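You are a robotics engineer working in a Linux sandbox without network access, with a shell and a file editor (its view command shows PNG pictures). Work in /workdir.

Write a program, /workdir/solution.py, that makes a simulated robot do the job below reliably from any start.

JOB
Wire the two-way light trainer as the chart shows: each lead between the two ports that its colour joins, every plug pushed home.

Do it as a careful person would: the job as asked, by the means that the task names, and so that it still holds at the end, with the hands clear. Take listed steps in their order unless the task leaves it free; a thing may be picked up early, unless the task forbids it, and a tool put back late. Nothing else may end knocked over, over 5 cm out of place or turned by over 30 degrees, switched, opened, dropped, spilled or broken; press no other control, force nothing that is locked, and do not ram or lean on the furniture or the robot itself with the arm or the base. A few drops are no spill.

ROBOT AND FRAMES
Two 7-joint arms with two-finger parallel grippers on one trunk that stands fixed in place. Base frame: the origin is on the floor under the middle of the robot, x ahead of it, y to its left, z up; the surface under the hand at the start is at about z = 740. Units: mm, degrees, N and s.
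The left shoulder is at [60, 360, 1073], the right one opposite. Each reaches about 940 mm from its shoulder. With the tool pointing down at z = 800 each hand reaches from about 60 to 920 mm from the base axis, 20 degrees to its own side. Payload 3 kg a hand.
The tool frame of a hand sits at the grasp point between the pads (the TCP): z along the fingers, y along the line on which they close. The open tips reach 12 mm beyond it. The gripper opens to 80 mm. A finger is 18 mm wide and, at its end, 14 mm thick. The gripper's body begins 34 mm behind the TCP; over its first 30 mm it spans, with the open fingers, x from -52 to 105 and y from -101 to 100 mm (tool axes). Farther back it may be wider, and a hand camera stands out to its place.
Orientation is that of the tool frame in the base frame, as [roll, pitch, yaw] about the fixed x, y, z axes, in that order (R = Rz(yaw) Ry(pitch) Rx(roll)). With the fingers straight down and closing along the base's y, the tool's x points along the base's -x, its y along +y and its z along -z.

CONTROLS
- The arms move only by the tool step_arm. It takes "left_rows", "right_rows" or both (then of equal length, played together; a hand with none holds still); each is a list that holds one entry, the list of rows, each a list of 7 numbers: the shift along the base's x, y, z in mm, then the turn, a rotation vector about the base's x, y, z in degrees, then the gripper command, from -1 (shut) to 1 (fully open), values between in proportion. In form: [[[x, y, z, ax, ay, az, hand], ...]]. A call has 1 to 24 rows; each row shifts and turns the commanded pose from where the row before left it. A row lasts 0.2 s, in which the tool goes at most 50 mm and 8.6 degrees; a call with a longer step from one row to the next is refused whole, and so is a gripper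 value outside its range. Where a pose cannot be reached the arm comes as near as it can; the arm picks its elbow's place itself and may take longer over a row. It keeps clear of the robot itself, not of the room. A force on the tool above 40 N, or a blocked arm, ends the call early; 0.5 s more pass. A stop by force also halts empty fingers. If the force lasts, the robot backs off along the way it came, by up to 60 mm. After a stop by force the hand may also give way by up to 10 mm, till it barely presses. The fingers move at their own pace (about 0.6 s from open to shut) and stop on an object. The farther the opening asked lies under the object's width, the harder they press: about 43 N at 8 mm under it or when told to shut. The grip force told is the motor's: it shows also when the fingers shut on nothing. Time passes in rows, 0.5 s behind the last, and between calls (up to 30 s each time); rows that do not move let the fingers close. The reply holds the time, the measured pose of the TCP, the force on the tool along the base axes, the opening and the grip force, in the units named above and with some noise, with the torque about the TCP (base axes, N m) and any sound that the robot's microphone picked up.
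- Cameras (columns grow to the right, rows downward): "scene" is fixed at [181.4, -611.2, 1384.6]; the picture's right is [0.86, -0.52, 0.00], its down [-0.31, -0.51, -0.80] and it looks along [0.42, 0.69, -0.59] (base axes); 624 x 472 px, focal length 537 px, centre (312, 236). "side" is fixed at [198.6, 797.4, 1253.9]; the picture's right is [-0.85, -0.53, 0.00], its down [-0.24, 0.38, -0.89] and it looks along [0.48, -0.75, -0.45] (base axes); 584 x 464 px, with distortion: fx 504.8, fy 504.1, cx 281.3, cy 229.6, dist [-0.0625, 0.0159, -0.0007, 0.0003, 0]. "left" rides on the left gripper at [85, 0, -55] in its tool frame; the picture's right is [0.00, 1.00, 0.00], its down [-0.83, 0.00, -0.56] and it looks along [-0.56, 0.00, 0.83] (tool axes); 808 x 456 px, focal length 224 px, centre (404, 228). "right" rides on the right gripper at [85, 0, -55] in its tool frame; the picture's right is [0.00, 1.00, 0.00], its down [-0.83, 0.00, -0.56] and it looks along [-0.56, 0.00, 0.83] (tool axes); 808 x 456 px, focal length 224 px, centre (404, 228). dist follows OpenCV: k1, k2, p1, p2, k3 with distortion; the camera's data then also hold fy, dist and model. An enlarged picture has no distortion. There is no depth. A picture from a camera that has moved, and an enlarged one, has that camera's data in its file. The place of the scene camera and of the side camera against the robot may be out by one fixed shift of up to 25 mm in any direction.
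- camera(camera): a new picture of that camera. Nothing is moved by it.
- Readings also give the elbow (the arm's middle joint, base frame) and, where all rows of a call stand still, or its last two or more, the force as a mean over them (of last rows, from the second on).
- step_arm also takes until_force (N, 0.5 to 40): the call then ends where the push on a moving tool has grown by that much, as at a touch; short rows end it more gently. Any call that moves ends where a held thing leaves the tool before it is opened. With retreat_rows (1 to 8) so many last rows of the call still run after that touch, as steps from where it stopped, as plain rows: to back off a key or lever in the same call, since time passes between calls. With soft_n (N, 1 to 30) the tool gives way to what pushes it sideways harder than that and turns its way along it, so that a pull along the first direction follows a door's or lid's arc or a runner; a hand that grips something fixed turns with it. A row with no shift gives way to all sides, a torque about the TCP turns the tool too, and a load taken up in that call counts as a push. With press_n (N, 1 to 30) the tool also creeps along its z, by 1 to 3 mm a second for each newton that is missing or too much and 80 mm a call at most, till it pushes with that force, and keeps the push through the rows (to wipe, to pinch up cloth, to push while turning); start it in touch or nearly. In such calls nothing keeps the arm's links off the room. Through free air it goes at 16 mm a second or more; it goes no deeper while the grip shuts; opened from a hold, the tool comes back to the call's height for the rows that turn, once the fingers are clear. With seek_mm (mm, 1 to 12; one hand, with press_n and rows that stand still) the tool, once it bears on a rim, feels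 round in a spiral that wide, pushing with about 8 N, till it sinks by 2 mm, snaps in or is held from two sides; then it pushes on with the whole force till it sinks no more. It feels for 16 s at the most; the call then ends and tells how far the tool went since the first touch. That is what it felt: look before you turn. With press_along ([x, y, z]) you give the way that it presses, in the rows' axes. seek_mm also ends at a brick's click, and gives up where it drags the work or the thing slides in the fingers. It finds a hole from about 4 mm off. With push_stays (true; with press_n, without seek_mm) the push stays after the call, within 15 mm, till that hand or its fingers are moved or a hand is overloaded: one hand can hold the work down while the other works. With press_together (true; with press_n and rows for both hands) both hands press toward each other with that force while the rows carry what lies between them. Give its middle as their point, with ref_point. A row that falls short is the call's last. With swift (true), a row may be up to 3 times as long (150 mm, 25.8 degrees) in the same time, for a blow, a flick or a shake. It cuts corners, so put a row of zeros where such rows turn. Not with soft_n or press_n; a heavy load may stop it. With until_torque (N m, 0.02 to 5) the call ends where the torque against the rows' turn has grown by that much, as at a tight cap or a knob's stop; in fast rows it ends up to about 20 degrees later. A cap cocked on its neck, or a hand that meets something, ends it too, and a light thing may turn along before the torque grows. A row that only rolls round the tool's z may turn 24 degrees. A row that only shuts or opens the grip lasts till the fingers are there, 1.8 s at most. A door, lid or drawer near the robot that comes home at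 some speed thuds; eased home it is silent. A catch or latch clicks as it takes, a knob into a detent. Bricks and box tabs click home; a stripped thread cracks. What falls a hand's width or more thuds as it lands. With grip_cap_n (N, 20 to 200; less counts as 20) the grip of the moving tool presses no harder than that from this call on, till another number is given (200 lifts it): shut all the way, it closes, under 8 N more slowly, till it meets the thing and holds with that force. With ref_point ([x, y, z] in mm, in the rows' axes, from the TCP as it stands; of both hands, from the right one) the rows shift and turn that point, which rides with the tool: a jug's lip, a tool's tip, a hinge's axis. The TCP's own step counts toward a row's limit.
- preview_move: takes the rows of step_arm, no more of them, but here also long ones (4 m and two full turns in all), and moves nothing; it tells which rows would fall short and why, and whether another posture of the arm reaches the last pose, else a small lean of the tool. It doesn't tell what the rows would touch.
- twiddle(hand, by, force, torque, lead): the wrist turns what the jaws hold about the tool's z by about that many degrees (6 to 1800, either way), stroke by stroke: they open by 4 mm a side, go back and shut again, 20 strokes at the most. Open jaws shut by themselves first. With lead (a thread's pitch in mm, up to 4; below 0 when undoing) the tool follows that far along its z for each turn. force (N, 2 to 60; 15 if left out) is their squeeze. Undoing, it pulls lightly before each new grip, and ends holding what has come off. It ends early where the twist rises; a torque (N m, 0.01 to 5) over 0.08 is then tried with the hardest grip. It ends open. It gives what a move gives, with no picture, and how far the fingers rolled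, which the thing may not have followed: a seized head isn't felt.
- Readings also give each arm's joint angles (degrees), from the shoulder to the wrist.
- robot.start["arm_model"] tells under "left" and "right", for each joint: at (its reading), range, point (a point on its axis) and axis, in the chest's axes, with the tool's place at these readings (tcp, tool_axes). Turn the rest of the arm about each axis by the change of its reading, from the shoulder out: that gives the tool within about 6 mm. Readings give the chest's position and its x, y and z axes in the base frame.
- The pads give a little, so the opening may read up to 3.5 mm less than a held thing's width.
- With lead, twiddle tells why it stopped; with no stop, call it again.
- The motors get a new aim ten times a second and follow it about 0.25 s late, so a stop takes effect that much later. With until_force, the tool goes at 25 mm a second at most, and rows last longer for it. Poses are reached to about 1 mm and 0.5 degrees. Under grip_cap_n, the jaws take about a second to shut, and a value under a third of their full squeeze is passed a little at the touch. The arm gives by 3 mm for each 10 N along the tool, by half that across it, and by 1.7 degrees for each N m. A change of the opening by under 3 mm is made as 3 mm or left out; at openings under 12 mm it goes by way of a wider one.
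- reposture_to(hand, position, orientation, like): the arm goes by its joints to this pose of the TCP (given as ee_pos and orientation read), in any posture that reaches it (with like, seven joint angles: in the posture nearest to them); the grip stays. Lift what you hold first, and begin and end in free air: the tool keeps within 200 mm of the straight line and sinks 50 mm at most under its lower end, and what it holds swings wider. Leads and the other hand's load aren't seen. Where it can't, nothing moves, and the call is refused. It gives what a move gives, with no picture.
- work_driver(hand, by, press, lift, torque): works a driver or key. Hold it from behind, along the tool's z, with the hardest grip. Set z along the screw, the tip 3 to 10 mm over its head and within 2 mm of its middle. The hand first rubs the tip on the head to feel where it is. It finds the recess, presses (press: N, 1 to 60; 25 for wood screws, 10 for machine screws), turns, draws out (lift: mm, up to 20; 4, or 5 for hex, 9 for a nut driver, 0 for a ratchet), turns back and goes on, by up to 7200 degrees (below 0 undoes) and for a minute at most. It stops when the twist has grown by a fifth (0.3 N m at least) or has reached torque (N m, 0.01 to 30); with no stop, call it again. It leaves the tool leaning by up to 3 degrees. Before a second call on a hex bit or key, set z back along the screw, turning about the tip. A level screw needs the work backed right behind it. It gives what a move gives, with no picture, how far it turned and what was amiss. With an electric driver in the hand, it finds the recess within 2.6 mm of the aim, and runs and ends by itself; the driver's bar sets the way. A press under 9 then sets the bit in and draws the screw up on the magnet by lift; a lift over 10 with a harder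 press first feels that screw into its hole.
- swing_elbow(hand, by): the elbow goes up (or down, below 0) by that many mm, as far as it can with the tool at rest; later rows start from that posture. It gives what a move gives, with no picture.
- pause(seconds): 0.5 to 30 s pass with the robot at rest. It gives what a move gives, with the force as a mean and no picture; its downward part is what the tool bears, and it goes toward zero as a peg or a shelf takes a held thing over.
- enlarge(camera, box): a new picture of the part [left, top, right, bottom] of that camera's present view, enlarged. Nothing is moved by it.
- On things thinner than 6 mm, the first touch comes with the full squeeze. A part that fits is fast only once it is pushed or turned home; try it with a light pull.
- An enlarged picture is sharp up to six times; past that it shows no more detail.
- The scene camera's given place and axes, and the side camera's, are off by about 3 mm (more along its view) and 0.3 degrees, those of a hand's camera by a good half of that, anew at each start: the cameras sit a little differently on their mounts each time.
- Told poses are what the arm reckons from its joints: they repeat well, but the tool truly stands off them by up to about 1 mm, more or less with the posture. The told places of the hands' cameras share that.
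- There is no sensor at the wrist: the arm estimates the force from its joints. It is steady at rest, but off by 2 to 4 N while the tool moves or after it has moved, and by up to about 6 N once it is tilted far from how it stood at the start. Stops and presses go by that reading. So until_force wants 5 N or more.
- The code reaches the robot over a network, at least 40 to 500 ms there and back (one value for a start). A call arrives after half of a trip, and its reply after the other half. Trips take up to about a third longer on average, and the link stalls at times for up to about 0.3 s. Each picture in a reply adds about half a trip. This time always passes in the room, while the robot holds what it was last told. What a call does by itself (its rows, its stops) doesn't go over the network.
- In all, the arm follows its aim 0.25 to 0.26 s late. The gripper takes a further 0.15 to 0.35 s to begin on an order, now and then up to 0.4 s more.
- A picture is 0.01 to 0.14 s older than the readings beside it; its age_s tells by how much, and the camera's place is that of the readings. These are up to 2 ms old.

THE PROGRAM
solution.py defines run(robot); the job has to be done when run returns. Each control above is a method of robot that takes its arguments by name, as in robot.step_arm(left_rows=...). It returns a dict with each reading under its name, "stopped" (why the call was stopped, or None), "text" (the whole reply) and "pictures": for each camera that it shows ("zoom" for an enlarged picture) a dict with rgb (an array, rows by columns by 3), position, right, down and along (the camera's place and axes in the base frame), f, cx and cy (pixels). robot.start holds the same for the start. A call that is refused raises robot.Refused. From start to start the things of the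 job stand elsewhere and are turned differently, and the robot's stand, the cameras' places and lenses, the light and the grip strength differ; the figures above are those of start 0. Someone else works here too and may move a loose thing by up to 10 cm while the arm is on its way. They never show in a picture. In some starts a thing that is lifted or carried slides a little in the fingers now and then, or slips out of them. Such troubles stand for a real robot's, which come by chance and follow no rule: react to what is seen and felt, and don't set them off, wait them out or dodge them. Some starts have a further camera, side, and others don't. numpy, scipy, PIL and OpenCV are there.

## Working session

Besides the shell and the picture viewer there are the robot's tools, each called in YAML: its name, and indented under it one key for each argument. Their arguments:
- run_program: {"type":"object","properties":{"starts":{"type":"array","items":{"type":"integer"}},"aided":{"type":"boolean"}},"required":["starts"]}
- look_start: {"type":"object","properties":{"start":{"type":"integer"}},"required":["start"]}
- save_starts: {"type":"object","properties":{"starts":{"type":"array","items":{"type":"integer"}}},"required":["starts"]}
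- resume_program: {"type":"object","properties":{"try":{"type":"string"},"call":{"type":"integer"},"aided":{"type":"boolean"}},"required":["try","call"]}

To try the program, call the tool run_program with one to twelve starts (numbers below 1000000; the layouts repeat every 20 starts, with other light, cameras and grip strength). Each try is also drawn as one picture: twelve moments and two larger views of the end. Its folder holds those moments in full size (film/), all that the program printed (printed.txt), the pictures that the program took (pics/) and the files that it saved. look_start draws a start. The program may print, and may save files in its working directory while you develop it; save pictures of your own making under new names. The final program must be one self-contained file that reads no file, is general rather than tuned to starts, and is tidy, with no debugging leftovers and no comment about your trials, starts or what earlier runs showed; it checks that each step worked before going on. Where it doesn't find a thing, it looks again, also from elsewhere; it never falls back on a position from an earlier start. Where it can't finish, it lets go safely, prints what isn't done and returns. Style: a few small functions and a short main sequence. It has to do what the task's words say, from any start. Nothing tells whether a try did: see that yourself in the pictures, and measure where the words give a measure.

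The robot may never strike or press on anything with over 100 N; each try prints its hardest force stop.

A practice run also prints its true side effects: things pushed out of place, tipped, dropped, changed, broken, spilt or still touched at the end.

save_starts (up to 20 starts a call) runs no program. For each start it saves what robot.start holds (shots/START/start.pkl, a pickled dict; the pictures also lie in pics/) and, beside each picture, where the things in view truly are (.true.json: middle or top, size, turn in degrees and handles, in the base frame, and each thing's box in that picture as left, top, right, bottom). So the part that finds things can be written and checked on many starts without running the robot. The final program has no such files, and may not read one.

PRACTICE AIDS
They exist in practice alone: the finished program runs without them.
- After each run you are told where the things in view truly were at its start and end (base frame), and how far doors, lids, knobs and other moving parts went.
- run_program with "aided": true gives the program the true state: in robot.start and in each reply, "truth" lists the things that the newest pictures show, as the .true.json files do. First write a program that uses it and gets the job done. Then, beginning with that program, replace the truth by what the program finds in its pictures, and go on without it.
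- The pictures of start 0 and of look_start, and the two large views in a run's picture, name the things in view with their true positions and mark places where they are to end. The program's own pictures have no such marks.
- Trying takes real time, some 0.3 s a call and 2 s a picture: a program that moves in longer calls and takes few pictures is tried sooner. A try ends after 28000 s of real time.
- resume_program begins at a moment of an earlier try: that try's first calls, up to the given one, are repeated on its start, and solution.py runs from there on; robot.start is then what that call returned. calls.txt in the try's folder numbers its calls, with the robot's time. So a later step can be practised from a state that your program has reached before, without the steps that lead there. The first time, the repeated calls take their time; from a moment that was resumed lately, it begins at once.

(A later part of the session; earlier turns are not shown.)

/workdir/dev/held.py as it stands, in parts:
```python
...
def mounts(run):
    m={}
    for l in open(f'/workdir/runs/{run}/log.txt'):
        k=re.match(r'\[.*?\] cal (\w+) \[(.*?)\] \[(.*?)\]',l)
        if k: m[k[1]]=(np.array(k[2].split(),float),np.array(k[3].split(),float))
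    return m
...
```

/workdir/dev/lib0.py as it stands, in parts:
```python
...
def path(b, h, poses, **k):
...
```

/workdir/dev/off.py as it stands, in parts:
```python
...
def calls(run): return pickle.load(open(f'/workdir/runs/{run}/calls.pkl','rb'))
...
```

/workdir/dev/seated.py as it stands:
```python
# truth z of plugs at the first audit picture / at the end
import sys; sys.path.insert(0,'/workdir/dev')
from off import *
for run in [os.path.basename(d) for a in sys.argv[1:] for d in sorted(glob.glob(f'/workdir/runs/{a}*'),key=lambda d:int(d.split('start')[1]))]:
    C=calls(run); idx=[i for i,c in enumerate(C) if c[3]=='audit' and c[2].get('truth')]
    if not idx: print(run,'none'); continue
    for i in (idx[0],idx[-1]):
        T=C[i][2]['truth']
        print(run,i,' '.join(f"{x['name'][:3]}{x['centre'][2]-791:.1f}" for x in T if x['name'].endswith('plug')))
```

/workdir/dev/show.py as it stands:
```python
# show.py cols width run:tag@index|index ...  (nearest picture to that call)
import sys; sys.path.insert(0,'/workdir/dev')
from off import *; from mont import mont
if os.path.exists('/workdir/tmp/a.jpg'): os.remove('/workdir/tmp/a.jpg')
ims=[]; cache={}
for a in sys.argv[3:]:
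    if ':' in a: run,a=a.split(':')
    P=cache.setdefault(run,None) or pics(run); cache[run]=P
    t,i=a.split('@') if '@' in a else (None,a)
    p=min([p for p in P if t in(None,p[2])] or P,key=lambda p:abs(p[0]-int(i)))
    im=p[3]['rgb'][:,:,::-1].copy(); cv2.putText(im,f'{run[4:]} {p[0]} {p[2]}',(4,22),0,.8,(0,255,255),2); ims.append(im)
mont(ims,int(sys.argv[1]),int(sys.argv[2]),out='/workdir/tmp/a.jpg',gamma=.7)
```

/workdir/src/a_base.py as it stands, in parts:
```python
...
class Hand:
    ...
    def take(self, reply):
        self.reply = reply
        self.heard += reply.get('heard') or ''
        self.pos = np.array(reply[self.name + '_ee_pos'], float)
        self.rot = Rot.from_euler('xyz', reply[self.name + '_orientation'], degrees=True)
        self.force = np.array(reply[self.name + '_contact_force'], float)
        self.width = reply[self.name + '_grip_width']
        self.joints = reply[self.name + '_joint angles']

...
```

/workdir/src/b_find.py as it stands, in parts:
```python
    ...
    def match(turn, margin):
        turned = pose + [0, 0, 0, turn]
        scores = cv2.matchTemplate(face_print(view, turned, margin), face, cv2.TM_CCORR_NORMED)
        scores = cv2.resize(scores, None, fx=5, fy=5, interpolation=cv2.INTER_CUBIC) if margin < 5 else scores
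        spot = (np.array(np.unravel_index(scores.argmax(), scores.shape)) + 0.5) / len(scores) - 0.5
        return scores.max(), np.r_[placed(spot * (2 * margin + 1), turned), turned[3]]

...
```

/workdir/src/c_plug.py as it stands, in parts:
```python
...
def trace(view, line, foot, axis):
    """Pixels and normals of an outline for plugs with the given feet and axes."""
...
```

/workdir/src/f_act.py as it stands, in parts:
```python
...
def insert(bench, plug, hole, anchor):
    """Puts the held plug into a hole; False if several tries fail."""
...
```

run_program:
  starts: [17,34,36,38,39,21,28,30,31,32,33,35]
  aided: true

```text
start 17: the program ran to its end; ended at 1268 s after 563 calls; force stops 0; side effects: none; picture: runs/025_start17/film.png
truly, at the start (base frame, mm): red lead middle [474.0, 154.0, 850.0]; red plug middle [474.0, 219.0, 773.0], turned -90.0 degrees; red plug middle [474.0, 89.0, 773.0], turned -90.0 degrees; green lead middle [559.0, 154.0, 850.0]; green plug middle [559.0, 219.0, 773.0], turned -90.0 degrees; green plug middle [559.0, 89.0, 773.0], turned -90.0 degrees; black lead middle [644.0, 154.0, 850.0]; black plug middle [644.0, 219.0, 773.0], turned -90.0 degrees; black plug middle [644.0, 89.0, 773.0], turned -90.0 degrees; brown lead middle [729.0, 154.0, 850.0]; brown plug middle [729.0, 219.0, 773.0], turned -90.0 degrees; brown plug middle [729.0, 89.0, 773.0], turned -90.0 degrees; blue lead middle [474.0, -446.0, 850.0]; blue plug middle [474.0, -381.0, 773.0], turned -90.0 degrees; blue plug middle [474.0, -511.0, 773.0], turned -90.0 degrees; orange lead middle [559.0, -446.0, 850.0]
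truly, at the end (base frame, mm): red lead middle [498.0, -84.0, 843.0]; red plug middle [490.0, -38.0, 791.0], turned 39.0 degrees; red plug middle [491.0, -109.0, 791.0], turned 68.0 degrees; green lead middle [609.0, -63.0, 838.0]; green plug middle [600.0, -52.0, 791.0], turned 152.0 degrees; green plug middle [601.0, -128.0, 791.0], turned -44.0 degrees; black lead middle [534.0, -198.0, 822.0]; black plug middle [602.0, -204.0, 791.0], turned -127.0 degrees; black plug middle [492.0, -205.0, 791.0], turned -4.0 degrees; brown lead middle [560.0, 22.0, 864.0]; brown plug middle [599.0, 20.0, 791.0], turned 46.0 degrees; brown plug middle [490.0, 3.0, 791.0], turned -144.0 degrees; blue lead middle [613.0, -49.0, 845.0]; blue plug middle [601.0, -92.0, 791.0], turned -98.0 degrees; blue plug middle [600.0, -16.0, 791.0], turned 12.0 degrees; orange lead middle [510.0, -197.0, 835.0]
Done: every lead is in its ports.

start 34: the program ran to its end; ended at 1291 s after 646 calls; force stops 0; side effects: none; picture: runs/025_start34/film.png
truly, at the start (base frame, mm): red lead middle [574.0, 254.0, 850.0]; red plug middle [574.0, 319.0, 773.0], turned -90.0 degrees; red plug middle [574.0, 189.0, 773.0], turned -90.0 degrees; green lead middle [659.0, 254.0, 850.0]; green plug middle [659.0, 319.0, 773.0], turned -90.0 degrees; green plug middle [659.0, 189.0, 773.0], turned -90.0 degrees; black lead middle [744.0, 254.0, 850.0]; black plug middle [744.0, 319.0, 773.0], turned -90.0 degrees; black plug middle [744.0, 189.0, 773.0], turned -90.0 degrees; brown lead middle [829.0, 254.0, 850.0]; brown plug middle [829.0, 319.0, 773.0], turned -90.0 degrees; brown plug middle [829.0, 189.0, 773.0], turned -90.0 degrees; blue lead middle [574.0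, -346.0, 850.0]; blue plug middle [574.0, -281.0, 773.0], turned -90.0 degrees; blue plug middle [574.0, -411.0, 773.0], turned -90.0 degrees; orange lead middle [659.0, -346.0, 850.0]
truly, at the end (base frame, mm): red lead middle [628.0, -7.0, 834.0]; red plug middle [617.0, 42.0, 791.0], turned 75.0 degrees; red plug middle [622.0, -29.0, 791.0], turned -165.0 degrees; green lead middle [738.0, 25.0, 836.0]; green plug middle [728.0, 34.0, 791.0], turned 155.0 degrees; green plug middle [733.0, -41.0, 791.0], turned -59.0 degrees; black lead middle [670.0, -105.0, 842.0]; black plug middle [738.0, -117.0, 791.0], turned -132.0 degrees; black plug middle [629.0, -125.0, 791.0], turned -34.0 degrees; brown lead middle [658.0, 115.0, 843.0]; brown plug middle [723.0, 106.0, 791.0], turned 11.0 degrees; brown plug middle [614.0, 82.0, 791.0], turned -144.0 degrees; blue lead middle [724.0, 3.0, 840.0]; blue plug middle [731.0, -6.0, 791.0], turned -66.0 degrees; blue plug middle [725.0, 70.0, 791.0], turned 13.0 degrees; orange lead middle [620.0, -124.0, 854.0]
Done: every lead is in its ports.

start 36: the program ran to its end; ended at 1581 s after 675 calls; force stops 0; side effects: none; picture: runs/025_start36/film.png
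truly, at the start (base frame, mm): red lead middle [524.0, 154.0, 850.0]; red plug middle [524.0, 219.0, 773.0], turned -90.0 degrees; red plug middle [524.0, 89.0, 773.0], turned -90.0 degrees; green lead middle [609.0, 154.0, 850.0]; green plug middle [609.0, 219.0, 773.0], turned -90.0 degrees; green plug middle [609.0, 89.0, 773.0], turned -90.0 degrees; black lead middle [694.0, 154.0, 850.0]; black plug middle [694.0, 219.0, 773.0], turned -90.0 degrees; black plug middle [694.0, 89.0, 773.0], turned -90.0 degrees; brown lead middle [779.0, 154.0, 850.0]; brown plug middle [779.0, 219.0, 773.0], turned -90.0 degrees; brown plug middle [779.0, 89.0, 773.0], turned -90.0 degrees; blue lead middle [524.0, -446.0, 850.0]; blue plug middle [524.0, -381.0, 773.0], turned -90.0 degrees; blue plug middle [524.0, -511.0, 773.0], turned -90.0 degrees; orange lead middle [609.0, -446.0, 850.0]
truly, at the end (base frame, mm): red lead middle [563.0, -100.0, 856.0]; red plug middle [586.0, -74.0, 791.0], turned 96.0 degrees; red plug middle [584.0, -146.0, 791.0], turned -64.0 degrees; green lead middle [705.0, -122.0, 827.0]; green plug middle [693.0, -169.0, 791.0], turned -168.0 degrees; green plug middle [695.0, -93.0, 791.0], turned -63.0 degrees; black lead middle [627.0, -237.0, 823.0]; black plug middle [691.0, -245.0, 791.0], turned -110.0 degrees; black plug middle [581.0, -242.0, 791.0], turned -25.0 degrees; brown lead middle [640.0, -3.0, 834.0]; brown plug middle [698.0, -21.0, 791.0], turned 4.0 degrees; brown plug middle [587.0, -34.0, 791.0], turned -158.0 degrees; blue lead middle [723.0, -100.0, 829.0]; blue plug middle [694.0, -133.0, 791.0], turned -96.0 degrees; blue plug middle [697.0, -57.0, 791.0], turned -24.0 degrees; orange lead middle [582.0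, -243.0, 816.0]
Not done: METER OUT - DOWNSTAIRS COM is not wired

start 38: the program ran to its end; ended at 1146 s after 525 calls; force stops 0; side effects: none; picture: runs/025_start38/film.png
truly, at the start (base frame, mm): red lead middle [474.0, 204.0, 850.0]; red plug middle [474.0, 269.0, 773.0], turned -90.0 degrees; red plug middle [474.0, 139.0, 773.0], turned -90.0 degrees; green lead middle [559.0, 204.0, 850.0]; green plug middle [559.0, 269.0, 773.0], turned -90.0 degrees; green plug middle [559.0, 139.0, 773.0], turned -90.0 degrees; black lead middle [644.0, 204.0, 850.0]; black plug middle [644.0, 269.0, 773.0], turned -90.0 degrees; black plug middle [644.0, 139.0, 773.0], turned -90.0 degrees; brown lead middle [729.0, 204.0, 850.0]; brown plug middle [729.0, 269.0, 773.0], turned -90.0 degrees; brown plug middle [729.0, 139.0, 773.0], turned -90.0 degrees; blue lead middle [474.0, -396.0, 850.0]; blue plug middle [474.0, -331.0, 773.0], turned -90.0 degrees; blue plug middle [474.0, -461.0, 773.0], turned -90.0 degrees; orange lead middle [559.0, -396.0, 850.0]
truly, at the end (base frame, mm): red lead middle [517.0, -52.0, 851.0]; red plug middle [510.0, -11.0, 791.0], turned 62.0 degrees; red plug middle [508.0, -83.0, 791.0], turned 167.0 degrees; green lead middle [618.0, -38.0, 829.0]; green plug middle [619.0, -30.0, 791.0], turned 138.0 degrees; green plug middle [617.0, -106.0, 791.0], turned -67.0 degrees; black lead middle [571.0, -191.0, 840.0]; black plug middle [505.0, -179.0, 791.0], turned -113.0 degrees; black plug middle [615.0, -182.0, 791.0], turned 146.0 degrees; brown lead middle [558.0, 44.0, 850.0]; brown plug middle [622.0, 42.0, 791.0], turned 0.0 degrees; brown plug middle [511.0, 29.0, 791.0], turned -171.0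 degrees; blue lead middle [613.0, -63.0, 843.0]; blue plug middle [618.0, -70.0, 791.0], turned -89.0 degrees; blue plug middle [620.0, 6.0, 791.0], turned 1.0 degrees; orange lead middle [518.0, -175.0, 849.0]
METER OUT - DOWNSTAIRS COM: the plug was not seen where it was
Done: every lead is in its ports.

start 39: the program ran to its end; ended at 1118 s after 474 calls; force stops 0; side effects: none; picture: runs/025_start39/film.png
truly, at the start (base frame, mm): red lead middle [524.0, 204.0, 850.0]; red plug middle [524.0, 269.0, 773.0], turned -90.0 degrees; red plug middle [524.0, 139.0, 773.0], turned -90.0 degrees; green lead middle [609.0, 204.0, 850.0]; green plug middle [609.0, 269.0, 773.0], turned -90.0 degrees; green plug middle [609.0, 139.0, 773.0], turned -90.0 degrees; black lead middle [694.0, 204.0, 850.0]; black plug middle [694.0, 269.0, 773.0], turned -90.0 degrees; black plug middle [694.0, 139.0, 773.0], turned -90.0 degrees; brown lead middle [779.0, 204.0, 850.0]; brown plug middle [779.0, 269.0, 773.0], turned -90.0 degrees; brown plug middle [779.0, 139.0, 773.0], turned -90.0 degrees; blue lead middle [524.0, -396.0, 850.0]; blue plug middle [524.0, -331.0, 773.0], turned -90.0 degrees; blue plug middle [524.0, -461.0, 773.0], turned -90.0 degrees; orange lead middle [609.0, -396.0, 850.0]
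truly, at the end (base frame, mm): red lead middle [533.0, -28.0, 842.0]; red plug middle [517.0, 4.0, 791.0], turned 50.0 degrees; red plug middle [523.0, -68.0, 791.0], turned -180.0 degrees; green lead middle [629.0, -55.0, 837.0]; green plug middle [628.0, -3.0, 791.0], turned 125.0 degrees; green plug middle [634.0, -78.0, 791.0], turned 33.0 degrees; black lead middle [586.0, -191.0, 830.0]; black plug middle [531.0, -163.0, 791.0], turned 117.0 degrees; black plug middle [640.0, -154.0, 791.0], turned -83.0 degrees; brown lead middle [575.0, 86.0, 839.0]; brown plug middle [621.0, 69.0, 791.0], turned 3.0 degrees; brown plug middle [513.0, 44.0, 791.0], turned -125.0 degrees; blue lead middle [457.0, -308.0, 806.0]; blue plug middle [523.0, -330.0, 773.0], turned 128.0 degrees; blue plug middle [472.0, -254.0, 746.0], turned 102.0 degrees; orange lead middle [545.0, -162.0, 851.0]
SUPPLY N - LAMP N: the plug is not between the fingers
METER OUT - DOWNSTAIRS COM: the plug was not seen where it was
Not done: SUPPLY N - LAMP N is not wired

start 21: the program ran to its end; ended at 1571 s after 650 calls; force stops 0; side effects: none; picture: runs/025_start21/film.png
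truly, at the start (base frame, mm): red lead middle [424.0, 154.0, 850.0]; red plug middle [424.0, 219.0, 773.0], turned -90.0 degrees; red plug middle [424.0, 89.0, 773.0], turned -90.0 degrees; green lead middle [509.0, 154.0, 850.0]; green plug middle [509.0, 219.0, 773.0], turned -90.0 degrees; green plug middle [509.0, 89.0, 773.0], turned -90.0 degrees; black lead middle [594.0, 154.0, 850.0]; black plug middle [594.0, 219.0, 773.0], turned -90.0 degrees; black plug middle [594.0, 89.0, 773.0], turned -90.0 degrees; brown lead middle [679.0, 154.0, 850.0]; brown plug middle [679.0, 219.0, 773.0], turned -90.0 degrees; brown plug middle [679.0, 89.0, 773.0], turned -90.0 degrees; blue lead middle [424.0, -446.0, 850.0]; blue plug middle [424.0, -381.0, 773.0], turned -90.0 degrees; blue plug middle [424.0, -511.0, 773.0], turned -90.0 degrees; orange lead middle [509.0, -446.0, 850.0]
truly, at the end (base frame, mm): red lead middle [445.0, -75.0, 853.0]; red plug middle [429.0, -29.0, 791.0], turned 51.0 degrees; red plug middle [421.0, -100.0, 791.0], turned -161.0 degrees; green lead middle [529.0, -110.0, 844.0]; green plug middle [536.0, -58.0, 791.0], turned 156.0 degrees; green plug middle [528.0, -133.0, 791.0], turned 22.0 degrees; black lead middle [464.0, -231.0, 848.0]; black plug middle [409.0, -196.0, 791.0], turned 103.0 degrees; black plug middle [519.0, -209.0, 791.0], turned -115.0 degrees; brown lead middle [472.0, 18.0, 854.0]; brown plug middle [545.0, 14.0, 791.0], turned 58.0 degrees; brown plug middle [434.0, 11.0, 791.0], turned 130.0 degrees; blue lead middle [520.0, -47.0, 828.0]; blue plug middle [541.0, -22.0, 791.0], turned -179.0 degrees; blue plug middle [532.0, -97.0, 792.0], turned -164.0 degrees; orange lead middle [396.0, -207.0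, 830.0]
METER OUT - DOWNSTAIRS COM: the plug was not seen where it was
FUSE OUT - METER IN: the fingers did not get down to the plug
METER OUT - DOWNSTAIRS COM: the hand did not get to the plug
Not done: UPSTAIRS L2 - DOWNSTAIRS L2 is not wired

start 28: the program ran to its end; ended at 1219 s after 518 calls; force stops 0; side effects: none; picture: runs/025_start28/film.png
truly, at the start (base frame, mm): red lead middle [574.0, 304.0, 850.0]; red plug middle [574.0, 369.0, 773.0], turned -90.0 degrees; red plug middle [574.0, 239.0, 773.0], turned -90.0 degrees; green lead middle [659.0, 304.0, 850.0]; green plug middle [659.0, 369.0, 773.0], turned -90.0 degrees; green plug middle [659.0, 239.0, 773.0], turned -90.0 degrees; black lead middle [744.0, 304.0, 850.0]; black plug middle [744.0, 369.0, 773.0], turned -90.0 degrees; black plug middle [744.0, 239.0, 773.0], turned -90.0 degrees; brown lead middle [829.0, 304.0, 850.0]; brown plug middle [829.0, 369.0, 773.0], turned -90.0 degrees; brown plug middle [829.0, 239.0, 773.0], turned -90.0 degrees; blue lead middle [574.0, -296.0, 850.0]; blue plug middle [574.0, -231.0, 773.0], turned -90.0 degrees; blue plug middle [574.0, -361.0, 773.0], turned -90.0 degrees; orange lead middle [659.0, -296.0, 850.0]
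truly, at the end (base frame, mm): red lead middle [659.0, 81.0, 849.0]; red plug middle [658.0, 114.0, 791.0], turned 79.0 degrees; red plug middle [647.0, 43.0, 791.0], turned 108.0 degrees; green lead middle [766.0, 63.0, 845.0]; green plug middle [753.0, 6.0, 791.0], turned 142.0 degrees; green plug middle [765.0, 82.0, 791.0], turned -51.0 degrees; black lead middle [674.0, -66.0, 831.0]; black plug middle [741.0, -69.0, 791.0], turned 49.0 degrees; black plug middle [633.0, -52.0, 791.0], turned 104.0 degrees; brown lead middle [819.0, 205.0, 812.0]; brown plug middle [776.0, 153.0, 791.0], turned 33.0 degrees; brown plug middle [829.0, 240.0, 774.0], turned 26.0 degrees; blue lead middle [789.0, 67.0, 853.0]; blue plug middle [758.0, 42.0, 791.0], turned -125.0 degrees; blue plug middle [770.0, 117.0, 791.0], turned -31.0 degrees; orange lead middle [645.0, -49.0, 835.0]
SUPPLY L - FUSE IN: the plug is not between the fingers
Not done: SUPPLY L - FUSE IN is not wired

start 30: the program ran to its end; ended at 1124 s after 538 calls; force stops 0; side effects: none; picture: runs/025_start30/film.png
truly, at the start (base frame, mm): red lead middle [574.0, 304.0, 850.0]; red plug middle [574.0, 369.0, 773.0], turned -90.0 degrees; red plug middle [574.0, 239.0, 773.0], turned -90.0 degrees; green lead middle [659.0, 304.0, 850.0]; green plug middle [659.0, 369.0, 773.0], turned -90.0 degrees; green plug middle [659.0, 239.0, 773.0], turned -90.0 degrees; black lead middle [744.0, 304.0, 850.0]; black plug middle [744.0, 369.0, 773.0], turned -90.0 degrees; black plug middle [744.0, 239.0, 773.0], turned -90.0 degrees; brown lead middle [829.0, 304.0, 850.0]; brown plug middle [829.0, 369.0, 773.0], turned -90.0 degrees; brown plug middle [829.0, 239.0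, 773.0], turned -90.0 degrees; blue lead middle [574.0, -296.0, 850.0]; blue plug middle [574.0, -231.0, 773.0], turned -90.0 degrees; blue plug middle [574.0, -361.0, 773.0], turned -90.0 degrees; orange lead middle [659.0, -296.0, 850.0]
truly, at the end (base frame, mm): red lead middle [630.0, 66.0, 841.0]; red plug middle [623.0, 113.0, 791.0], turned 51.0 degrees; red plug middle [624.0, 41.0, 791.0], turned 132.0 degrees; green lead middle [738.0, 88.0, 833.0]; green plug middle [733.0, 98.0, 791.0], turned 156.0 degrees; green plug middle [734.0, 22.0, 791.0], turned -68.0 degrees; black lead middle [669.0, -63.0, 831.0]; black plug middle [735.0, -54.0, 791.0], turned 55.0 degrees; black plug middle [625.0, -55.0, 791.0], turned 117.0 degrees; brown lead middle [635.0, 189.0, 818.0]; brown plug middle [732.0, 170.0, 792.0], turned 60.0 degrees; brown plug middle [532.0, 233.0, 753.0], turned 139.0 degrees; blue lead middle [732.0, 104.0, 831.0]; blue plug middle [734.0, 58.0, 791.0], turned -23.0 degrees; blue plug middle [733.0, 134.0, 791.0], turned 26.0 degrees; orange lead middle [617.0, -54.0, 850.0]
METER OUT - DOWNSTAIRS COM: the plug was not seen where it was
Not done: SUPPLY L - FUSE IN is not wired

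start 31: the program ran to its end; ended at 1178 s after 511 calls; force stops 0; side effects: none; picture: runs/025_start31/film.png
truly, at the start (base frame, mm): red lead middle [474.0, 254.0, 850.0]; red plug middle [474.0, 319.0, 773.0], turned -90.0 degrees; red plug middle [474.0, 189.0, 773.0], turned -90.0 degrees; green lead middle [559.0, 254.0, 850.0]; green plug middle [559.0, 319.0, 773.0], turned -90.0 degrees; green plug middle [559.0, 189.0, 773.0], turned -90.0 degrees; black lead middle [644.0, 254.0, 850.0]; black plug middle [644.0, 319.0, 773.0], turned -90.0 degrees; black plug middle [644.0, 189.0, 773.0], turned -90.0 degrees; brown lead middle [729.0, 254.0, 850.0]; brown plug middle [729.0, 319.0, 773.0], turned -90.0 degrees; brown plug middle [729.0, 189.0, 773.0], turned -90.0 degrees; blue lead middle [474.0, -346.0, 850.0]; blue plug middle [474.0, -281.0, 773.0], turned -90.0 degrees; blue plug middle [474.0, -411.0, 773.0], turned -90.0 degrees; orange lead middle [559.0, -346.0, 850.0]
truly, at the end (base frame, mm): red lead middle [483.0, 43.0, 832.0]; red plug middle [505.0, 70.0, 791.0], turned 73.0 degrees; red plug middle [501.0, -2.0, 791.0], turned -179.0 degrees; green lead middle [632.0, 24.0, 861.0]; green plug middle [614.0, 47.0, 791.0], turned 139.0 degrees; green plug middle [609.0, -29.0, 791.0], turned -59.0 degrees; black lead middle [530.0, -110.0, 847.0]; black plug middle [605.0, -105.0, 791.0], turned 14.0 degrees; black plug middle [495.0, -98.0, 791.0], turned -126.0 degrees; brown lead middle [564.0, 136.0, 859.0]; brown plug middle [619.0, 119.0, 791.0], turned 30.0 degrees; brown plug middle [508.0, 110.0, 791.0], turned -147.0 degrees; blue lead middle [622.0, 39.0, 862.0]; blue plug middle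 [612.0, 7.0, 791.0], turned -75.0 degrees; blue plug middle [616.0, 83.0, 791.0], turned 9.0 degrees; orange lead middle [480.0, -100.0, 847.0]
Done: every lead is in its ports.

start 32: the program ran to its end; ended at 1487 s after 595 calls; force stops 0; side effects: none; picture: runs/025_start32/film.png
truly, at the start (base frame, mm): red lead middle [624.0, 254.0, 850.0]; red plug middle [624.0, 319.0, 773.0], turned -90.0 degrees; red plug middle [624.0, 189.0, 773.0], turned -90.0 degrees; green lead middle [709.0, 254.0, 850.0]; green plug middle [709.0, 319.0, 773.0], turned -90.0 degrees; green plug middle [709.0, 189.0, 773.0], turned -90.0 degrees; black lead middle [794.0, 254.0, 850.0]; black plug middle [794.0, 319.0, 773.0], turned -90.0 degrees; black plug middle [794.0, 189.0, 773.0], turned -90.0 degrees; brown lead middle [879.0, 254.0, 850.0]; brown plug middle [879.0, 319.0, 773.0], turned -90.0 degrees; brown plug middle [879.0, 189.0, 773.0], turned -90.0 degrees; blue lead middle [624.0, -346.0, 850.0]; blue plug middle [624.0, -281.0, 773.0], turned -90.0 degrees; blue plug middle [624.0, -411.0, 773.0], turned -90.0 degrees; orange lead middle [709.0, -346.0, 850.0]
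truly, at the end (base frame, mm): red lead middle [669.0, 27.0, 852.0]; red plug middle [682.0, 35.0, 791.0], turned 64.0 degrees; red plug middle [676.0, -36.0, 791.0], turned 134.0 degrees; green lead middle [781.0, -11.0, 816.0]; green plug middle [784.0, -65.0, 791.0], turned 162.0 degrees; green plug middle [790.0, 11.0, 791.0], turned -55.0 degrees; black lead middle [716.0, -117.0, 842.0]; black plug middle [779.0, -140.0, 791.0], turned -133.0 degrees; black plug middle [669.0, -132.0, 791.0], turned -21.0 degrees; brown lead middle [754.0, 86.0, 815.0]; brown plug middle [795.0, 83.0, 791.0], turned -10.0 degrees; brown plug middle [710.0, 66.0, 789.0], turned -159.0 degrees; blue lead middle [818.0, 7.0, 831.0]; blue plug middle [787.0, -29.0, 791.0], turned -78.0 degrees; blue plug middle [793.0, 47.0, 791.0], turned 29.0 degrees; orange lead middle [666.0, -131.0, 838.0]
SUPPLY L - FUSE IN: the plug is not between the fingers
METER OUT - DOWNSTAIRS COM: the plug was not seen where it was
Not done: SUPPLY L - FUSE IN is not wired

start 33: the program ran to its end; ended at 1193 s after 580 calls; force stops 0; side effects: none; picture: runs/025_start33/film.png
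truly, at the start (base frame, mm): red lead middle [474.0, 354.0, 850.0]; red plug middle [474.0, 419.0, 773.0], turned -90.0 degrees; red plug middle [474.0, 289.0, 773.0], turned -90.0 degrees; green lead middle [559.0, 354.0, 850.0]; green plug middle [559.0, 419.0, 773.0], turned -90.0 degrees; green plug middle [559.0, 289.0, 773.0], turned -90.0 degrees; black lead middle [644.0, 354.0, 850.0]; black plug middle [644.0, 419.0, 773.0], turned -90.0 degrees; black plug middle [644.0, 289.0, 773.0], turned -90.0 degrees; brown lead middle [729.0, 354.0, 850.0]; brown plug middle [729.0, 419.0, 773.0], turned -90.0 degrees; brown plug middle [729.0, 289.0, 773.0], turned -90.0 degrees; blue lead middle [474.0, -246.0, 850.0]; blue plug middle [474.0, -181.0, 773.0], turned -90.0 degrees; blue plug middle [474.0, -311.0, 773.0], turned -90.0 degrees; orange lead middle [559.0, -246.0, 850.0]
truly, at the end (base frame, mm): red lead middle [485.0, 119.0, 850.0]; red plug middle [497.0, 149.0, 791.0], turned 68.0 degrees; red plug middle [489.0, 77.0, 791.0], turned -168.0 degrees; green lead middle [620.0, 109.0, 845.0]; green plug middle [605.0, 120.0, 791.0], turned 156.0 degrees; green plug middle [596.0, 45.0, 791.0], turned -81.0 degrees; black lead middle [537.0, -46.0, 825.0]; black plug middle [478.0, -18.0, 791.0], turned -159.0 degrees; black plug middle [587.0, -31.0, 791.0], turned 161.0 degrees; brown lead middle [550.0, 211.0, 859.0]; brown plug middle [613.0, 192.0, 791.0], turned 33.0 degrees; brown plug middle [502.0, 188.0, 792.0], turned 169.0 degrees; blue lead middle [594.0, 91.0, 841.0]; blue plug middle [600.0, 80.0, 791.0], turned -70.0 degrees; blue plug middle [609.0, 156.0, 792.0], turned 14.0 degrees; orange lead middle [481.0, -1.0, 830.0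]
Done: every lead is in its ports.

start 35: the program ran to its end; ended at 1601 s after 716 calls; force stops 0; side effects: yellow lead a is still touched; yellow lead is still touched; picture: runs/025_start35/film.png
truly, at the start (base frame, mm): red lead middle [574.0, 254.0, 850.0]; red plug middle [574.0, 319.0, 773.0], turned -90.0 degrees; red plug middle [574.0, 189.0, 773.0], turned -90.0 degrees; green lead middle [659.0, 254.0, 850.0]; green plug middle [659.0, 319.0, 773.0], turned -90.0 degrees; green plug middle [659.0, 189.0, 773.0], turned -90.0 degrees; black lead middle [744.0, 254.0, 850.0]; black plug middle [744.0, 319.0, 773.0], turned -90.0 degrees; black plug middle [744.0, 189.0, 773.0], turned -90.0 degrees; brown lead middle [829.0, 254.0, 850.0]; brown plug middle [829.0, 319.0, 773.0], turned -90.0 degrees; brown plug middle [829.0, 189.0, 773.0], turned -90.0 degrees; blue lead middle [574.0, -346.0, 850.0]; blue plug middle [574.0, -281.0, 773.0], turned -90.0 degrees; blue plug middle [574.0, -411.0, 773.0], turned -90.0 degrees; orange lead middle [659.0, -346.0, 850.0]
truly, at the end (base frame, mm): red lead middle [654.0, -6.0, 849.0]; red plug middle [639.0, 27.0, 791.0], turned 77.0 degrees; red plug middle [648.0, -44.0, 791.0], turned 83.0 degrees; green lead middle [736.0, 0.0, 814.0]; green plug middle [760.0, -51.0, 791.0], turned 173.0 degrees; green plug middle [750.0, 25.0, 791.0], turned -73.0 degrees; black lead middle [706.0, -134.0, 842.0]; black plug middle [769.0, -126.0, 791.0], turned -116.0 degrees; black plug middle [660.0, -139.0, 791.0], turned -20.0 degrees; brown lead middle [676.0, 99.0, 843.0]; brown plug middle [741.0, 96.0, 791.0], turned 14.0 degrees; brown plug middle [634.0, 67.0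, 791.0], turned -137.0 degrees; blue lead middle [774.0, 24.0, 833.0]; blue plug middle [755.0, -15.0, 791.0], turned 7.0 degrees; blue plug middle [746.0, 61.0, 791.0], turned 19.0 degrees; orange lead middle [650.0, -146.0, 858.0]
UPSTAIRS L2 - DOWNSTAIRS L2: the plug had to go back
UPSTAIRS L2 - DOWNSTAIRS L2: the plug is not between the fingers
UPSTAIRS L2 - DOWNSTAIRS L2: the plug is not between the fingers
UPSTAIRS L2 - DOWNSTAIRS L2: the plug is not between the fingers
UPSTAIRS L2 - DOWNSTAIRS L2: the plug is not between the fingers
METER OUT - DOWNSTAIRS COM: the plug was not seen where it was
Not done: UPSTAIRS L2 - DOWNSTAIRS L2 is not wired
```

```bash
cd /workdir && python3 dev/summ.py 025 | cut -c1-260; python3 dev/seated.py 025 | grep -v '^\S* \S* \(...0.0 *\)*$'
```

```text
== 025_start17 19 moves, wiggled 0 t=1264.5
  247 blk r FI>U1 [-53,139,4,229] follow0.2 p19/-s
  420 ora r r>MO [157,-67,4,-212] p18/-0.s caught@446[-12,22,9] caught@450[-1,-1,41] caught@454[18,-41,37]
  486 red l r>MI [-108,46,4,173] MISS0.9 p18/-0.s
  audit@562 [] [] views 4
== 025_start21 22 moves, wiggled 0 t=1566.0
  144 blu r DC>LN [102,188,4,117] str f(13°,5mm,q0.67) MISS0.4 UPRIGHT0 f(-8°,6mm,q0.66) f(-11°,0mm,q0.44) MISS0.3 f(-7°,2mm,q0.69) f(-7°,0mm,q0.68) p20/0.0s
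  212 grn l r>LE [-82,-241,4,-197] f(36°,24mm,q0.66) f(36°,0mm,q0.65) MISS-1.5 UPRIGHT20 f(8°,3mm,q0.63) f(8°,1mm,q0.63) p21/0.0s
  247 blu l MO>SN [27,-125,4,-117] follow0.24 p20/-0.s
  321 pur r r>UC [95,-11,4,-141] str f(-31°,26mm,q0.37!) p20/0.0s
  374 ora r r>DC [92,-54,4,-137] stand[0.8, 1.4]q0.65F <382 trouble the plug was not seen where it was>
  392 ora r r>DC [44,-41,4,-136] stand[1.4, 1.4]q0.7F p22/-0.s
  467 red l r>MI [-112,41,4,171] p19/0.0s caught@491[-18,-14,37] caught@495[-0,1,56] caught@499[34,30,65] caught@503[-27,-22,8]
  537 red r MI>MI [39,39,4] str <543 trouble the fingers did not get down to the plug>
  586 red l MI>MI [41,41,4] str p20/-0. caught@600[-21,-18,1]
  623 ora l DC>DC [-244,-244,4] <627 trouble the hand did not get to the plug>
  audit@537 [11, 15] [] views 14
  audit@586 [11] [] views 13
  audit@623 [15] [] views 9
  audit@649 [] [] views 8
== 025_start28 19 moves, wiggled 0 t=1213.4
  50 grn l r>SE [-86,-193,11,-107] UPRIGHT-0 p19/0.0s
  389 brn l r>FI [-144,14,11,121] stand[-6.0, -3.6]q0.51T <402 trouble the plug is not between the fingers>
  audit@517 [] [] views 2
== 025_start30 19 moves, wiggled 0 t=1118.4 [393 caught pop] [395 after thud]
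  278 pur r r>UC [99,213,4,183] p18/-0.s caught@301[17,11,6]
  306 pur r r>LL [86,221,11,173] f(8°,6mm,q0.63) f(23°,6mm,q0.65) MISS-0.0 UPRIGHT5 f(-6°,5mm,q0.61) f(-6°,0mm,q0.61) p17/-0.s
  367 brn l r>FI [-132,26,11,137] p19/-0.s caught@389[-21,-10,-4]
  418 ora r r>MO [135,-73,4,-200] stand[-0.4, 0.4]q0.69F <427 trouble the plug was not seen where it was>
  488 red l r>MI [-88,52,4,159] MISS0.8 p16/-0.s
  audit@531 [9] [9] views 3
  audit@537 [] [] views 2
== 025_start31 18 moves, wiggled 0 t=1174.5
  175 yel r r>D2 [154,-17,4,-136] f(9°,6mm,q0.68) f(7°,1mm,q0.67) MISS-2.5 f(10°,1mm,q0.68) f(11°,0mm,q0.67) MISS0.6 UPRIGHT0 f(8°,2mm,q0.68) f(8°,0mm,q0.67) p21/0.0s
  398 ora r r>DC [93,-45,4,-148] p20/-0.s caught@421[-23,22,3]
  audit@510 [] [] views 3
== 025_start32 21 moves, wiggled 1 t=1482.9
  275 blk r FI>U1 [-58,128,4,229] follow0.15 port3 p18/-0.s
  352 brn l r>FI [-195,-27,24,131] str grip12.6 f(4°,5mm,q0.59) port2 f(8°,2mm,q0.57) MISS0.7 UPRIGHT-1 f(5°,4mm,q0.59) port2 MISS-2.9 f(6°,2mm,q0.36!) port2 f(-34°,26mm,q0.45!) f(-19°,15mm,q0.35!) p23/-x <408 trouble the plug is not between the fingers>
  490 ora r r>MO [166,-68,4,-215] str stand[-2.0, 1.2]q0.65F <501 trouble the plug was not seen where it was>
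  audit@594 [] [] views 3
== 025_start33 19 moves, wiggled 0 t=1188.1
  258 blk r SL>D1 [228,42,11,-117] follow0.19 p18/-s
  310 pur r r>UC [80,5,4,-141] str f(8°,4mm,q0.68) f(10°,1mm,q0.67) MISS0.2 f(-13°,7mm,q0.59) UPRIGHT-0 f(10°,3mm,q0.58) MISS-0.0 UPRIGHT0 p18/0.4s
  408 ora r r>DC [93,-48,4,-136] p18/-0.s caught@432[-20,21,-0]
  488 brn l r>FI [-141,24,4,142] p18/0.0s caught@511[-15,-7,4] caught@515[-1,-0,14] caught@519[41,18,59]
  audit@579 [] [] views 2
== 025_start34 19 moves, wiggled 1 t=1287.2 [130 miss pop] [535 caught pop]
  96 grn l r>LE [-91,74,11,160] p16/1.4sx p16/1.6sx p16/1.4sx p17/1.8sx p18/1.6sx p18/3.0sx p19/1.8sx p17/1.8x p17/1.8x p19/1.6sx p22/-s
  248 blk l r>MI [-101,-218,11,-125] f(11°,9mm,q0.65) f(12°,0mm,q0.70) p18/-s
  372 pur r r>UC [83,209,4,181] f(8°,5mm,q0.64) UPRIGHT0 f(-8°,5mm,q0.57) f(5°,5mm,q0.62) UPRIGHT0 f(-10°,6mm,q0.60) f(4°,5mm,q0.61) UPRIGHT0 f(-12°,8mm,q0.59) f(1°,5mm,q0.61) f(10°,3mm,q0.58) UPRIGHT-0 f(-15°,10mm,q0.57) f(-6°,4mm,q0.60) UPRIGHT0 f(-12°,7mm,q
  507 pur r r>LL [58,218,4,183] <515 tight 24 27 [ -7.55 192.99  -1.4 ] [-0.7 -4.7 -4.1]> p18/0.2s caught@532[10,9,-12] caught@536[4,0,75]
  613 brn l r>FI [-160,42,11,154] p19/-0.s follow0.22
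  audit@645 [] [] views 3
== 025_start35 25 moves, wiggled 0 t=1596.9 [271 after pop]
  214 yel r r>D2 [141,-4,11,-108] <222 tight 0 24 [ -1.46   2.42 -31.04] [-0.4  2.1 -6.1]> <223 tight 0 24 [ -1.66   3.52 -25.44] [ 0.2  3.1 -4.7]> <223 back 0> caught@237[30,-23,58] caught@241[0,1,78] caught@245[-35,29,92] caught@249[44,-47,30] caught@253[-32
  280 yel r r>D2 [81,-16,-4,-109] str stand[2.2, -8.0]q0.31F grip0.0 <292 trouble the plug is not between the fingers>
  302 yel r r>D2 [189,8,18,-108] str stand[0.4, 0.6]q0.41F grip0.0 <314 trouble the plug is not between the fingers>
  325 yel r r>D2 [129,-4,11,-108] stand[0.4, 8.0]q0.36F grip0.0 <335 trouble the plug is not between the fingers>
  345 yel r r>D2 [81,-16,-4,-108] str stand[3.6, -0.6]q0.3F grip0.0 <357 trouble the plug is not between the fingers>
  417 blk r FI>U1 [-56,153,4,229] str follow0.17 p19/-s
  472 pur r r>UC [95,196,4,159] f(10°,4mm,q0.63) MISS0.4 UPRIGHT-0 f(-5°,4mm,q0.61) f(6°,4mm,q0.63) MISS0.3 UPRIGHT0 f(-8°,6mm,q0.62) f(-7°,0mm,q0.63) p17/0.2s
  563 ora r r>MO [106,-68,4,-166] stand[0.4, 2.0]q0.7F <571 trouble the plug was not seen where it was>
  581 ora r r>MO [58,-68,4,-166] stand[0.0, 1.4]q0.72F p19/-0.s
  audit@715 [] [] views 4
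== 025_start36 20 moves, wiggled 1 t=1576.9 [589 release pop]
  265 blk r FI>U1 [-61,133,4,229] follow0.2 f(1°,12mm,q0.66) p20/-s
  314 pur r r>UC [98,187,4,185] UPRIGHT0 MISS0.4 UPRIGHT0 f(7°,5mm,q0.63) UPRIGHT0 f(-9°,5mm,q0.61) f(-8°,2mm,q0.58) f(4°,5mm,q0.63) UPRIGHT0 f(-9°,5mm,q0.60) f(-10°,0mm,q0.62) p19/-0.s caught@394[33,7,10] caught@398[-1,1,59] caught@402[-46,-4,59] caught@406[4
  519 ora r r>MO [157,-51,4,-206] f(-24°,11mm,q0.62) f(-24°,0mm,q0.63) p17/-x p18/6.8x p19/4.6x p19/4.8x p20/1.8x p20/4.0x p21/1.8x f(35°,36mm,q0.64) noport f(37°,0mm,q0.60) MISS-2.3 UPRIGHT22 f(7°,3mm,q0.61) f(7°,0mm,q0.63) MISS-0.4 f(10°,2mm,q0.62) f(10°,0mm
  618 brn l r>FI [-120,44,4,134] f(-16°,7mm,q0.66) noport f(-14°,1mm,q0.59) f(3°,7mm,q0.44!) f(3°,7mm,q0.66) p20/-0.s
  audit@666 [12] [12] views 3
  audit@674 [] [] views 3
== 025_start38 20 moves, wiggled 1 t=1143.0
  219 blk l r>FO [-96,42,4,127] p18/-s caught@241[-15,-12,7]
  348 ora r r>DC [88,-55,4,-143] stand[-0.6, 1.6]q0.68F <356 trouble the plug was not seen where it was>
  488 brn l r>FI [-153,33,4,144] p19/-0.s caught@510[-15,-9,1]
  audit@524 [] [] views 4
== 025_start39 18 moves, wiggled 0 t=1113.6
  96 blu r r>DC [87,-54,4,-188] <110 trouble the plug is not between the fingers>
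  294 ora r r>DC [89,-42,4,-143] stand[1.8, 1.0]q0.7F <302 trouble the plug was not seen where it was>
  audit@473 [] [] views 4
025_start21 509 red0.0 red2.0 gre0.0 gre0.0 bla0.0 bla0.0 bro0.0 bro0.0 blu0.0 blu1.0
025_start21 650 red0.0 red0.0 gre0.0 gre0.0 bla0.0 bla0.0 bro0.0 bro0.0 blu0.0 blu1.0
025_start28 513 red0.0 red0.0 gre0.0 gre0.0 bla0.0 bla0.0 bro0.0 bro-17.0 blu0.0 blu0.0
025_start28 518 red0.0 red0.0 gre0.0 gre0.0 bla0.0 bla0.0 bro0.0 bro-17.0 blu0.0 blu0.0
025_start30 525 red0.0 red0.0 gre0.0 gre0.0 bla0.0 bla0.0 bro1.0 bro-38.0 blu0.0 blu0.0
025_start30 538 red0.0 red0.0 gre0.0 gre0.0 bla0.0 bla0.0 bro1.0 bro-38.0 blu0.0 blu0.0
025_start32 588 red0.0 red0.0 gre0.0 gre0.0 bla0.0 bla0.0 bro0.0 bro-2.0 blu0.0 blu0.0
025_start32 595 red0.0 red0.0 gre0.0 gre0.0 bla0.0 bla0.0 bro0.0 bro-2.0 blu0.0 blu0.0
025_start33 575 red0.0 red0.0 gre0.0 gre0.0 bla0.0 bla0.0 bro0.0 bro1.0 blu0.0 blu1.0
025_start33 580 red0.0 red0.0 gre0.0 gre0.0 bla0.0 bla0.0 bro0.0 bro1.0 blu0.0 blu1.0
025_start39 465 red0.0 red0.0 gre0.0 gre0.0 bla0.0 bla0.0 bro0.0 bro0.0 blu-18.0 blu-45.0
025_start39 474 red0.0 red0.0 gre0.0 gre0.0 bla0.0 bla0.0 bro0.0 bro0.0 blu-18.0 blu-45.0
```

```bash
cd /workdir
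cat > dev/trace.py <<'EOF'
# trace.py run from to [colour]: calls with pose, force, width, true plugs
import sys; sys.path.insert(0,'/workdir/dev')
from held import *
run,a,b=sys.argv[1],int(sys.argv[2]),int(sys.argv[3]); col=sys.argv[4] if len(sys.argv)>4 else '?'
C=calls(run); L={}
for l in open(f'/workdir/runs/{run}/log.txt'):
    m=re.match(r'\[(\d+) [\d.]+\] (.*)',l)
    if m and m[2].split()[0] in('fit','push','enter','note','stand','port'): L.setdefault(int(m[1]),[]).append(re.sub(r'\s+',' ',m[2])[:48])
for i in range(a,b+1):
    n,k,r,t=C[i]; h='left' if 'left_rows' in k or k.get('hand')=='left' else 'right'
    T=[f"{np.array(x['centre'],int)}t{x['tilt']}" for x in r.get('truth') or [] if x['name']==col+' plug']
    if n in('camera','enlarge'):
        if i in L: print(i,t,'pic',' | '.join(L[i]))
        continue
    st=r['stopped'] or ''; st='' if not st else 'STOP' if 'as much as' in st else st[:90]
    print(i,t,np.array(r[h+'_ee_pos']).round(),'F',np.array(r[h+'_contact_force']).round(),'w',r[h+'_grip_width'],r.get('heard') or '',st,*T,' | '.join(L.get(i,[])))
EOF
python3 dev/trace.py 025_start39 99 114 blue; python3 dev/trace.py 025_start28 380 402 brown; python3 dev/show.py 3 540 025_start39:100 105 after@112 025_start28:after@389 393 after@402
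```

```text
99 pre [ 521. -501.  824.] F [-3.  0. -1.] w 25.6   [ 524 -331  773]t0 [ 524 -461  773]t0 
100 pre pic stand [0.6 0. 0. ] [-0.86 -3.43] 0.74 True
101 grasp [ 524. -461.  791.] F [-0. -0.  3.] w 25.6   [ 524 -330  773]t3 [ 524 -462  773]t3 
102 grasp [ 524. -461.  791.] F [-1. -1.  2.] w 11.2   [ 524 -330  773]t3 [ 524 -462  773]t3 
103 pull [ 524. -461.  823.] F [-4. -1. -1.] w 4.8   [ 524 -330  773]t3 [ 524 -461  787]t1 
104 carry [ 463. -321.  885.] F [-3. -2.  0.] w 4.8   [ 524 -330  773]t3 [ 464 -321  850]t1 
105 carry [ 538. -234.  886.] F [-0.  0. -1.] w 5.1   [ 525 -330  773]t4 [ 538 -234  850]t1 
106 release [ 538. -234.  885.] F [-0.  0. -1.] w 24.1   [ 525 -330  773]t4 [ 512 -236  792]t46 
107 release [ 538. -234.  885.] F [-0.  0. -1.] w 24.1   [ 525 -330  773]t4 [ 512 -236  792]t46 
108 release [ 514. -202.  892.] F [-2. -0. -0.] w 24.1   [ 523 -330  773]t4 [ 472 -254  746]t90 
109 release [ 514. -202.  940.] F [-1. -1. -1.] w 24.1   [ 523 -330  773]t4 [ 472 -254  746]t90 
110 after pic note trouble the plug is not between the fingers
111 after [ 430. -430. 1060.] F [-2. -2. -1.] w 24.1   [ 523 -330  773]t4 [ 472 -254  746]t90 
112 again [ 573.  -83. 1038.] F [-1. -1.  2.] w 23.8   [ 523 -330  773]t4 [ 472 -254  746]t90 
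114 rack [ 620.  159. 1003.] F [-1.  0. -1.] w 23.8   [ 523 -330  773]t4 [ 472 -254  746]t90 
380 second pic fit True 0.07 [ 0.3 0.16 -0.03] 0.64 1.34 [-2.11
381 enter [777. 153. 830.] F [-0.  0. -0.] w 11.3   [776 153 812]t1 [830 240 773]t4 
382 enter [777. 153. 822.] F [-1.  1.  3.] w 11.3   [776 153 804]t1 [830 240 773]t4 enter 5.03 [0.09 0.31] [-0.6 1.3 2.8]
383 push [776. 153. 808.] F [-2. -1. 20.] w 11.3 snap  [776 153 791]t0 [830 240 773]t4 
384 seat pic push 18.64 0.00 False [-2.3 -1.1 19.6] True
385 release [776. 153. 808.] F [ 1. -1.  1.] w 24.5   [776 153 791]t0 [830 240 773]t4 
386 release [774. 154. 831.] F [-1.  1.  1.] w 24.5   [775 153 791]t0 [830 240 773]t4 
387 release [759. 140. 836.] F [ 4.  1. -1.] w 24.7  STOP [775 153 791]t0 [830 240 773]t4 
388 release [758. 138. 940.] F [ 0.  0. -0.] w 24.5   [775 153 791]t0 [830 240 773]t4 
390 pre [862. 262. 984.] F [-1. -1.  1.] w 24.5   [775 153 791]t0 [830 240 773]t4 
391 pre [862. 262. 985.] F [-1. -2.  2.] w 24.5   [775 153 791]t0 [830 240 773]t4 
392 pre [862. 262. 823.] F [-0.  0.  2.] w 24.5   [775 153 791]t0 [829 240 773]t3 
393 pre pic stand [-6. -3.6 0. ] [0. 5.14] 0.51 True
394 grasp [827. 236. 794.] F [0. 0. 8.] w 26.3   [775 153 791]t0 [827 238 773]t7 
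395 grasp [826. 238. 798.] F [-5.  4. 17.] w 11.7   [776 153 791]t0 [831 240 774]t6 
396 pull [823. 238. 808.] F [  4.   1. -21.] w 7.4   [776 153 791]t0 [830 240 774]t9 
397 carry [822. 239. 807.] F [ 3.  2. -8.] w 7.0  STOP [776 153 791]t0 [829 240 774]t10 
398 release [823. 238. 804.] F [ 6. -2. -6.] w 23.0   [776 153 791]t0 [829 240 774]t10 
399 release [821. 238. 848.] F [-1. -0.  1.] w 23.9   [776 153 791]t0 [829 240 774]t11 
400 release [856. 262. 848.] F [ 0. -2. -0.] w 23.9   [776 153 791]t0 [829 240 774]t11 
401 release [856. 261. 940.] F [ 1. -2. -0.] w 23.9   [776 153 791]t0 [829 240 774]t11 
402 after pic note trouble the plug is not between the fingers
```

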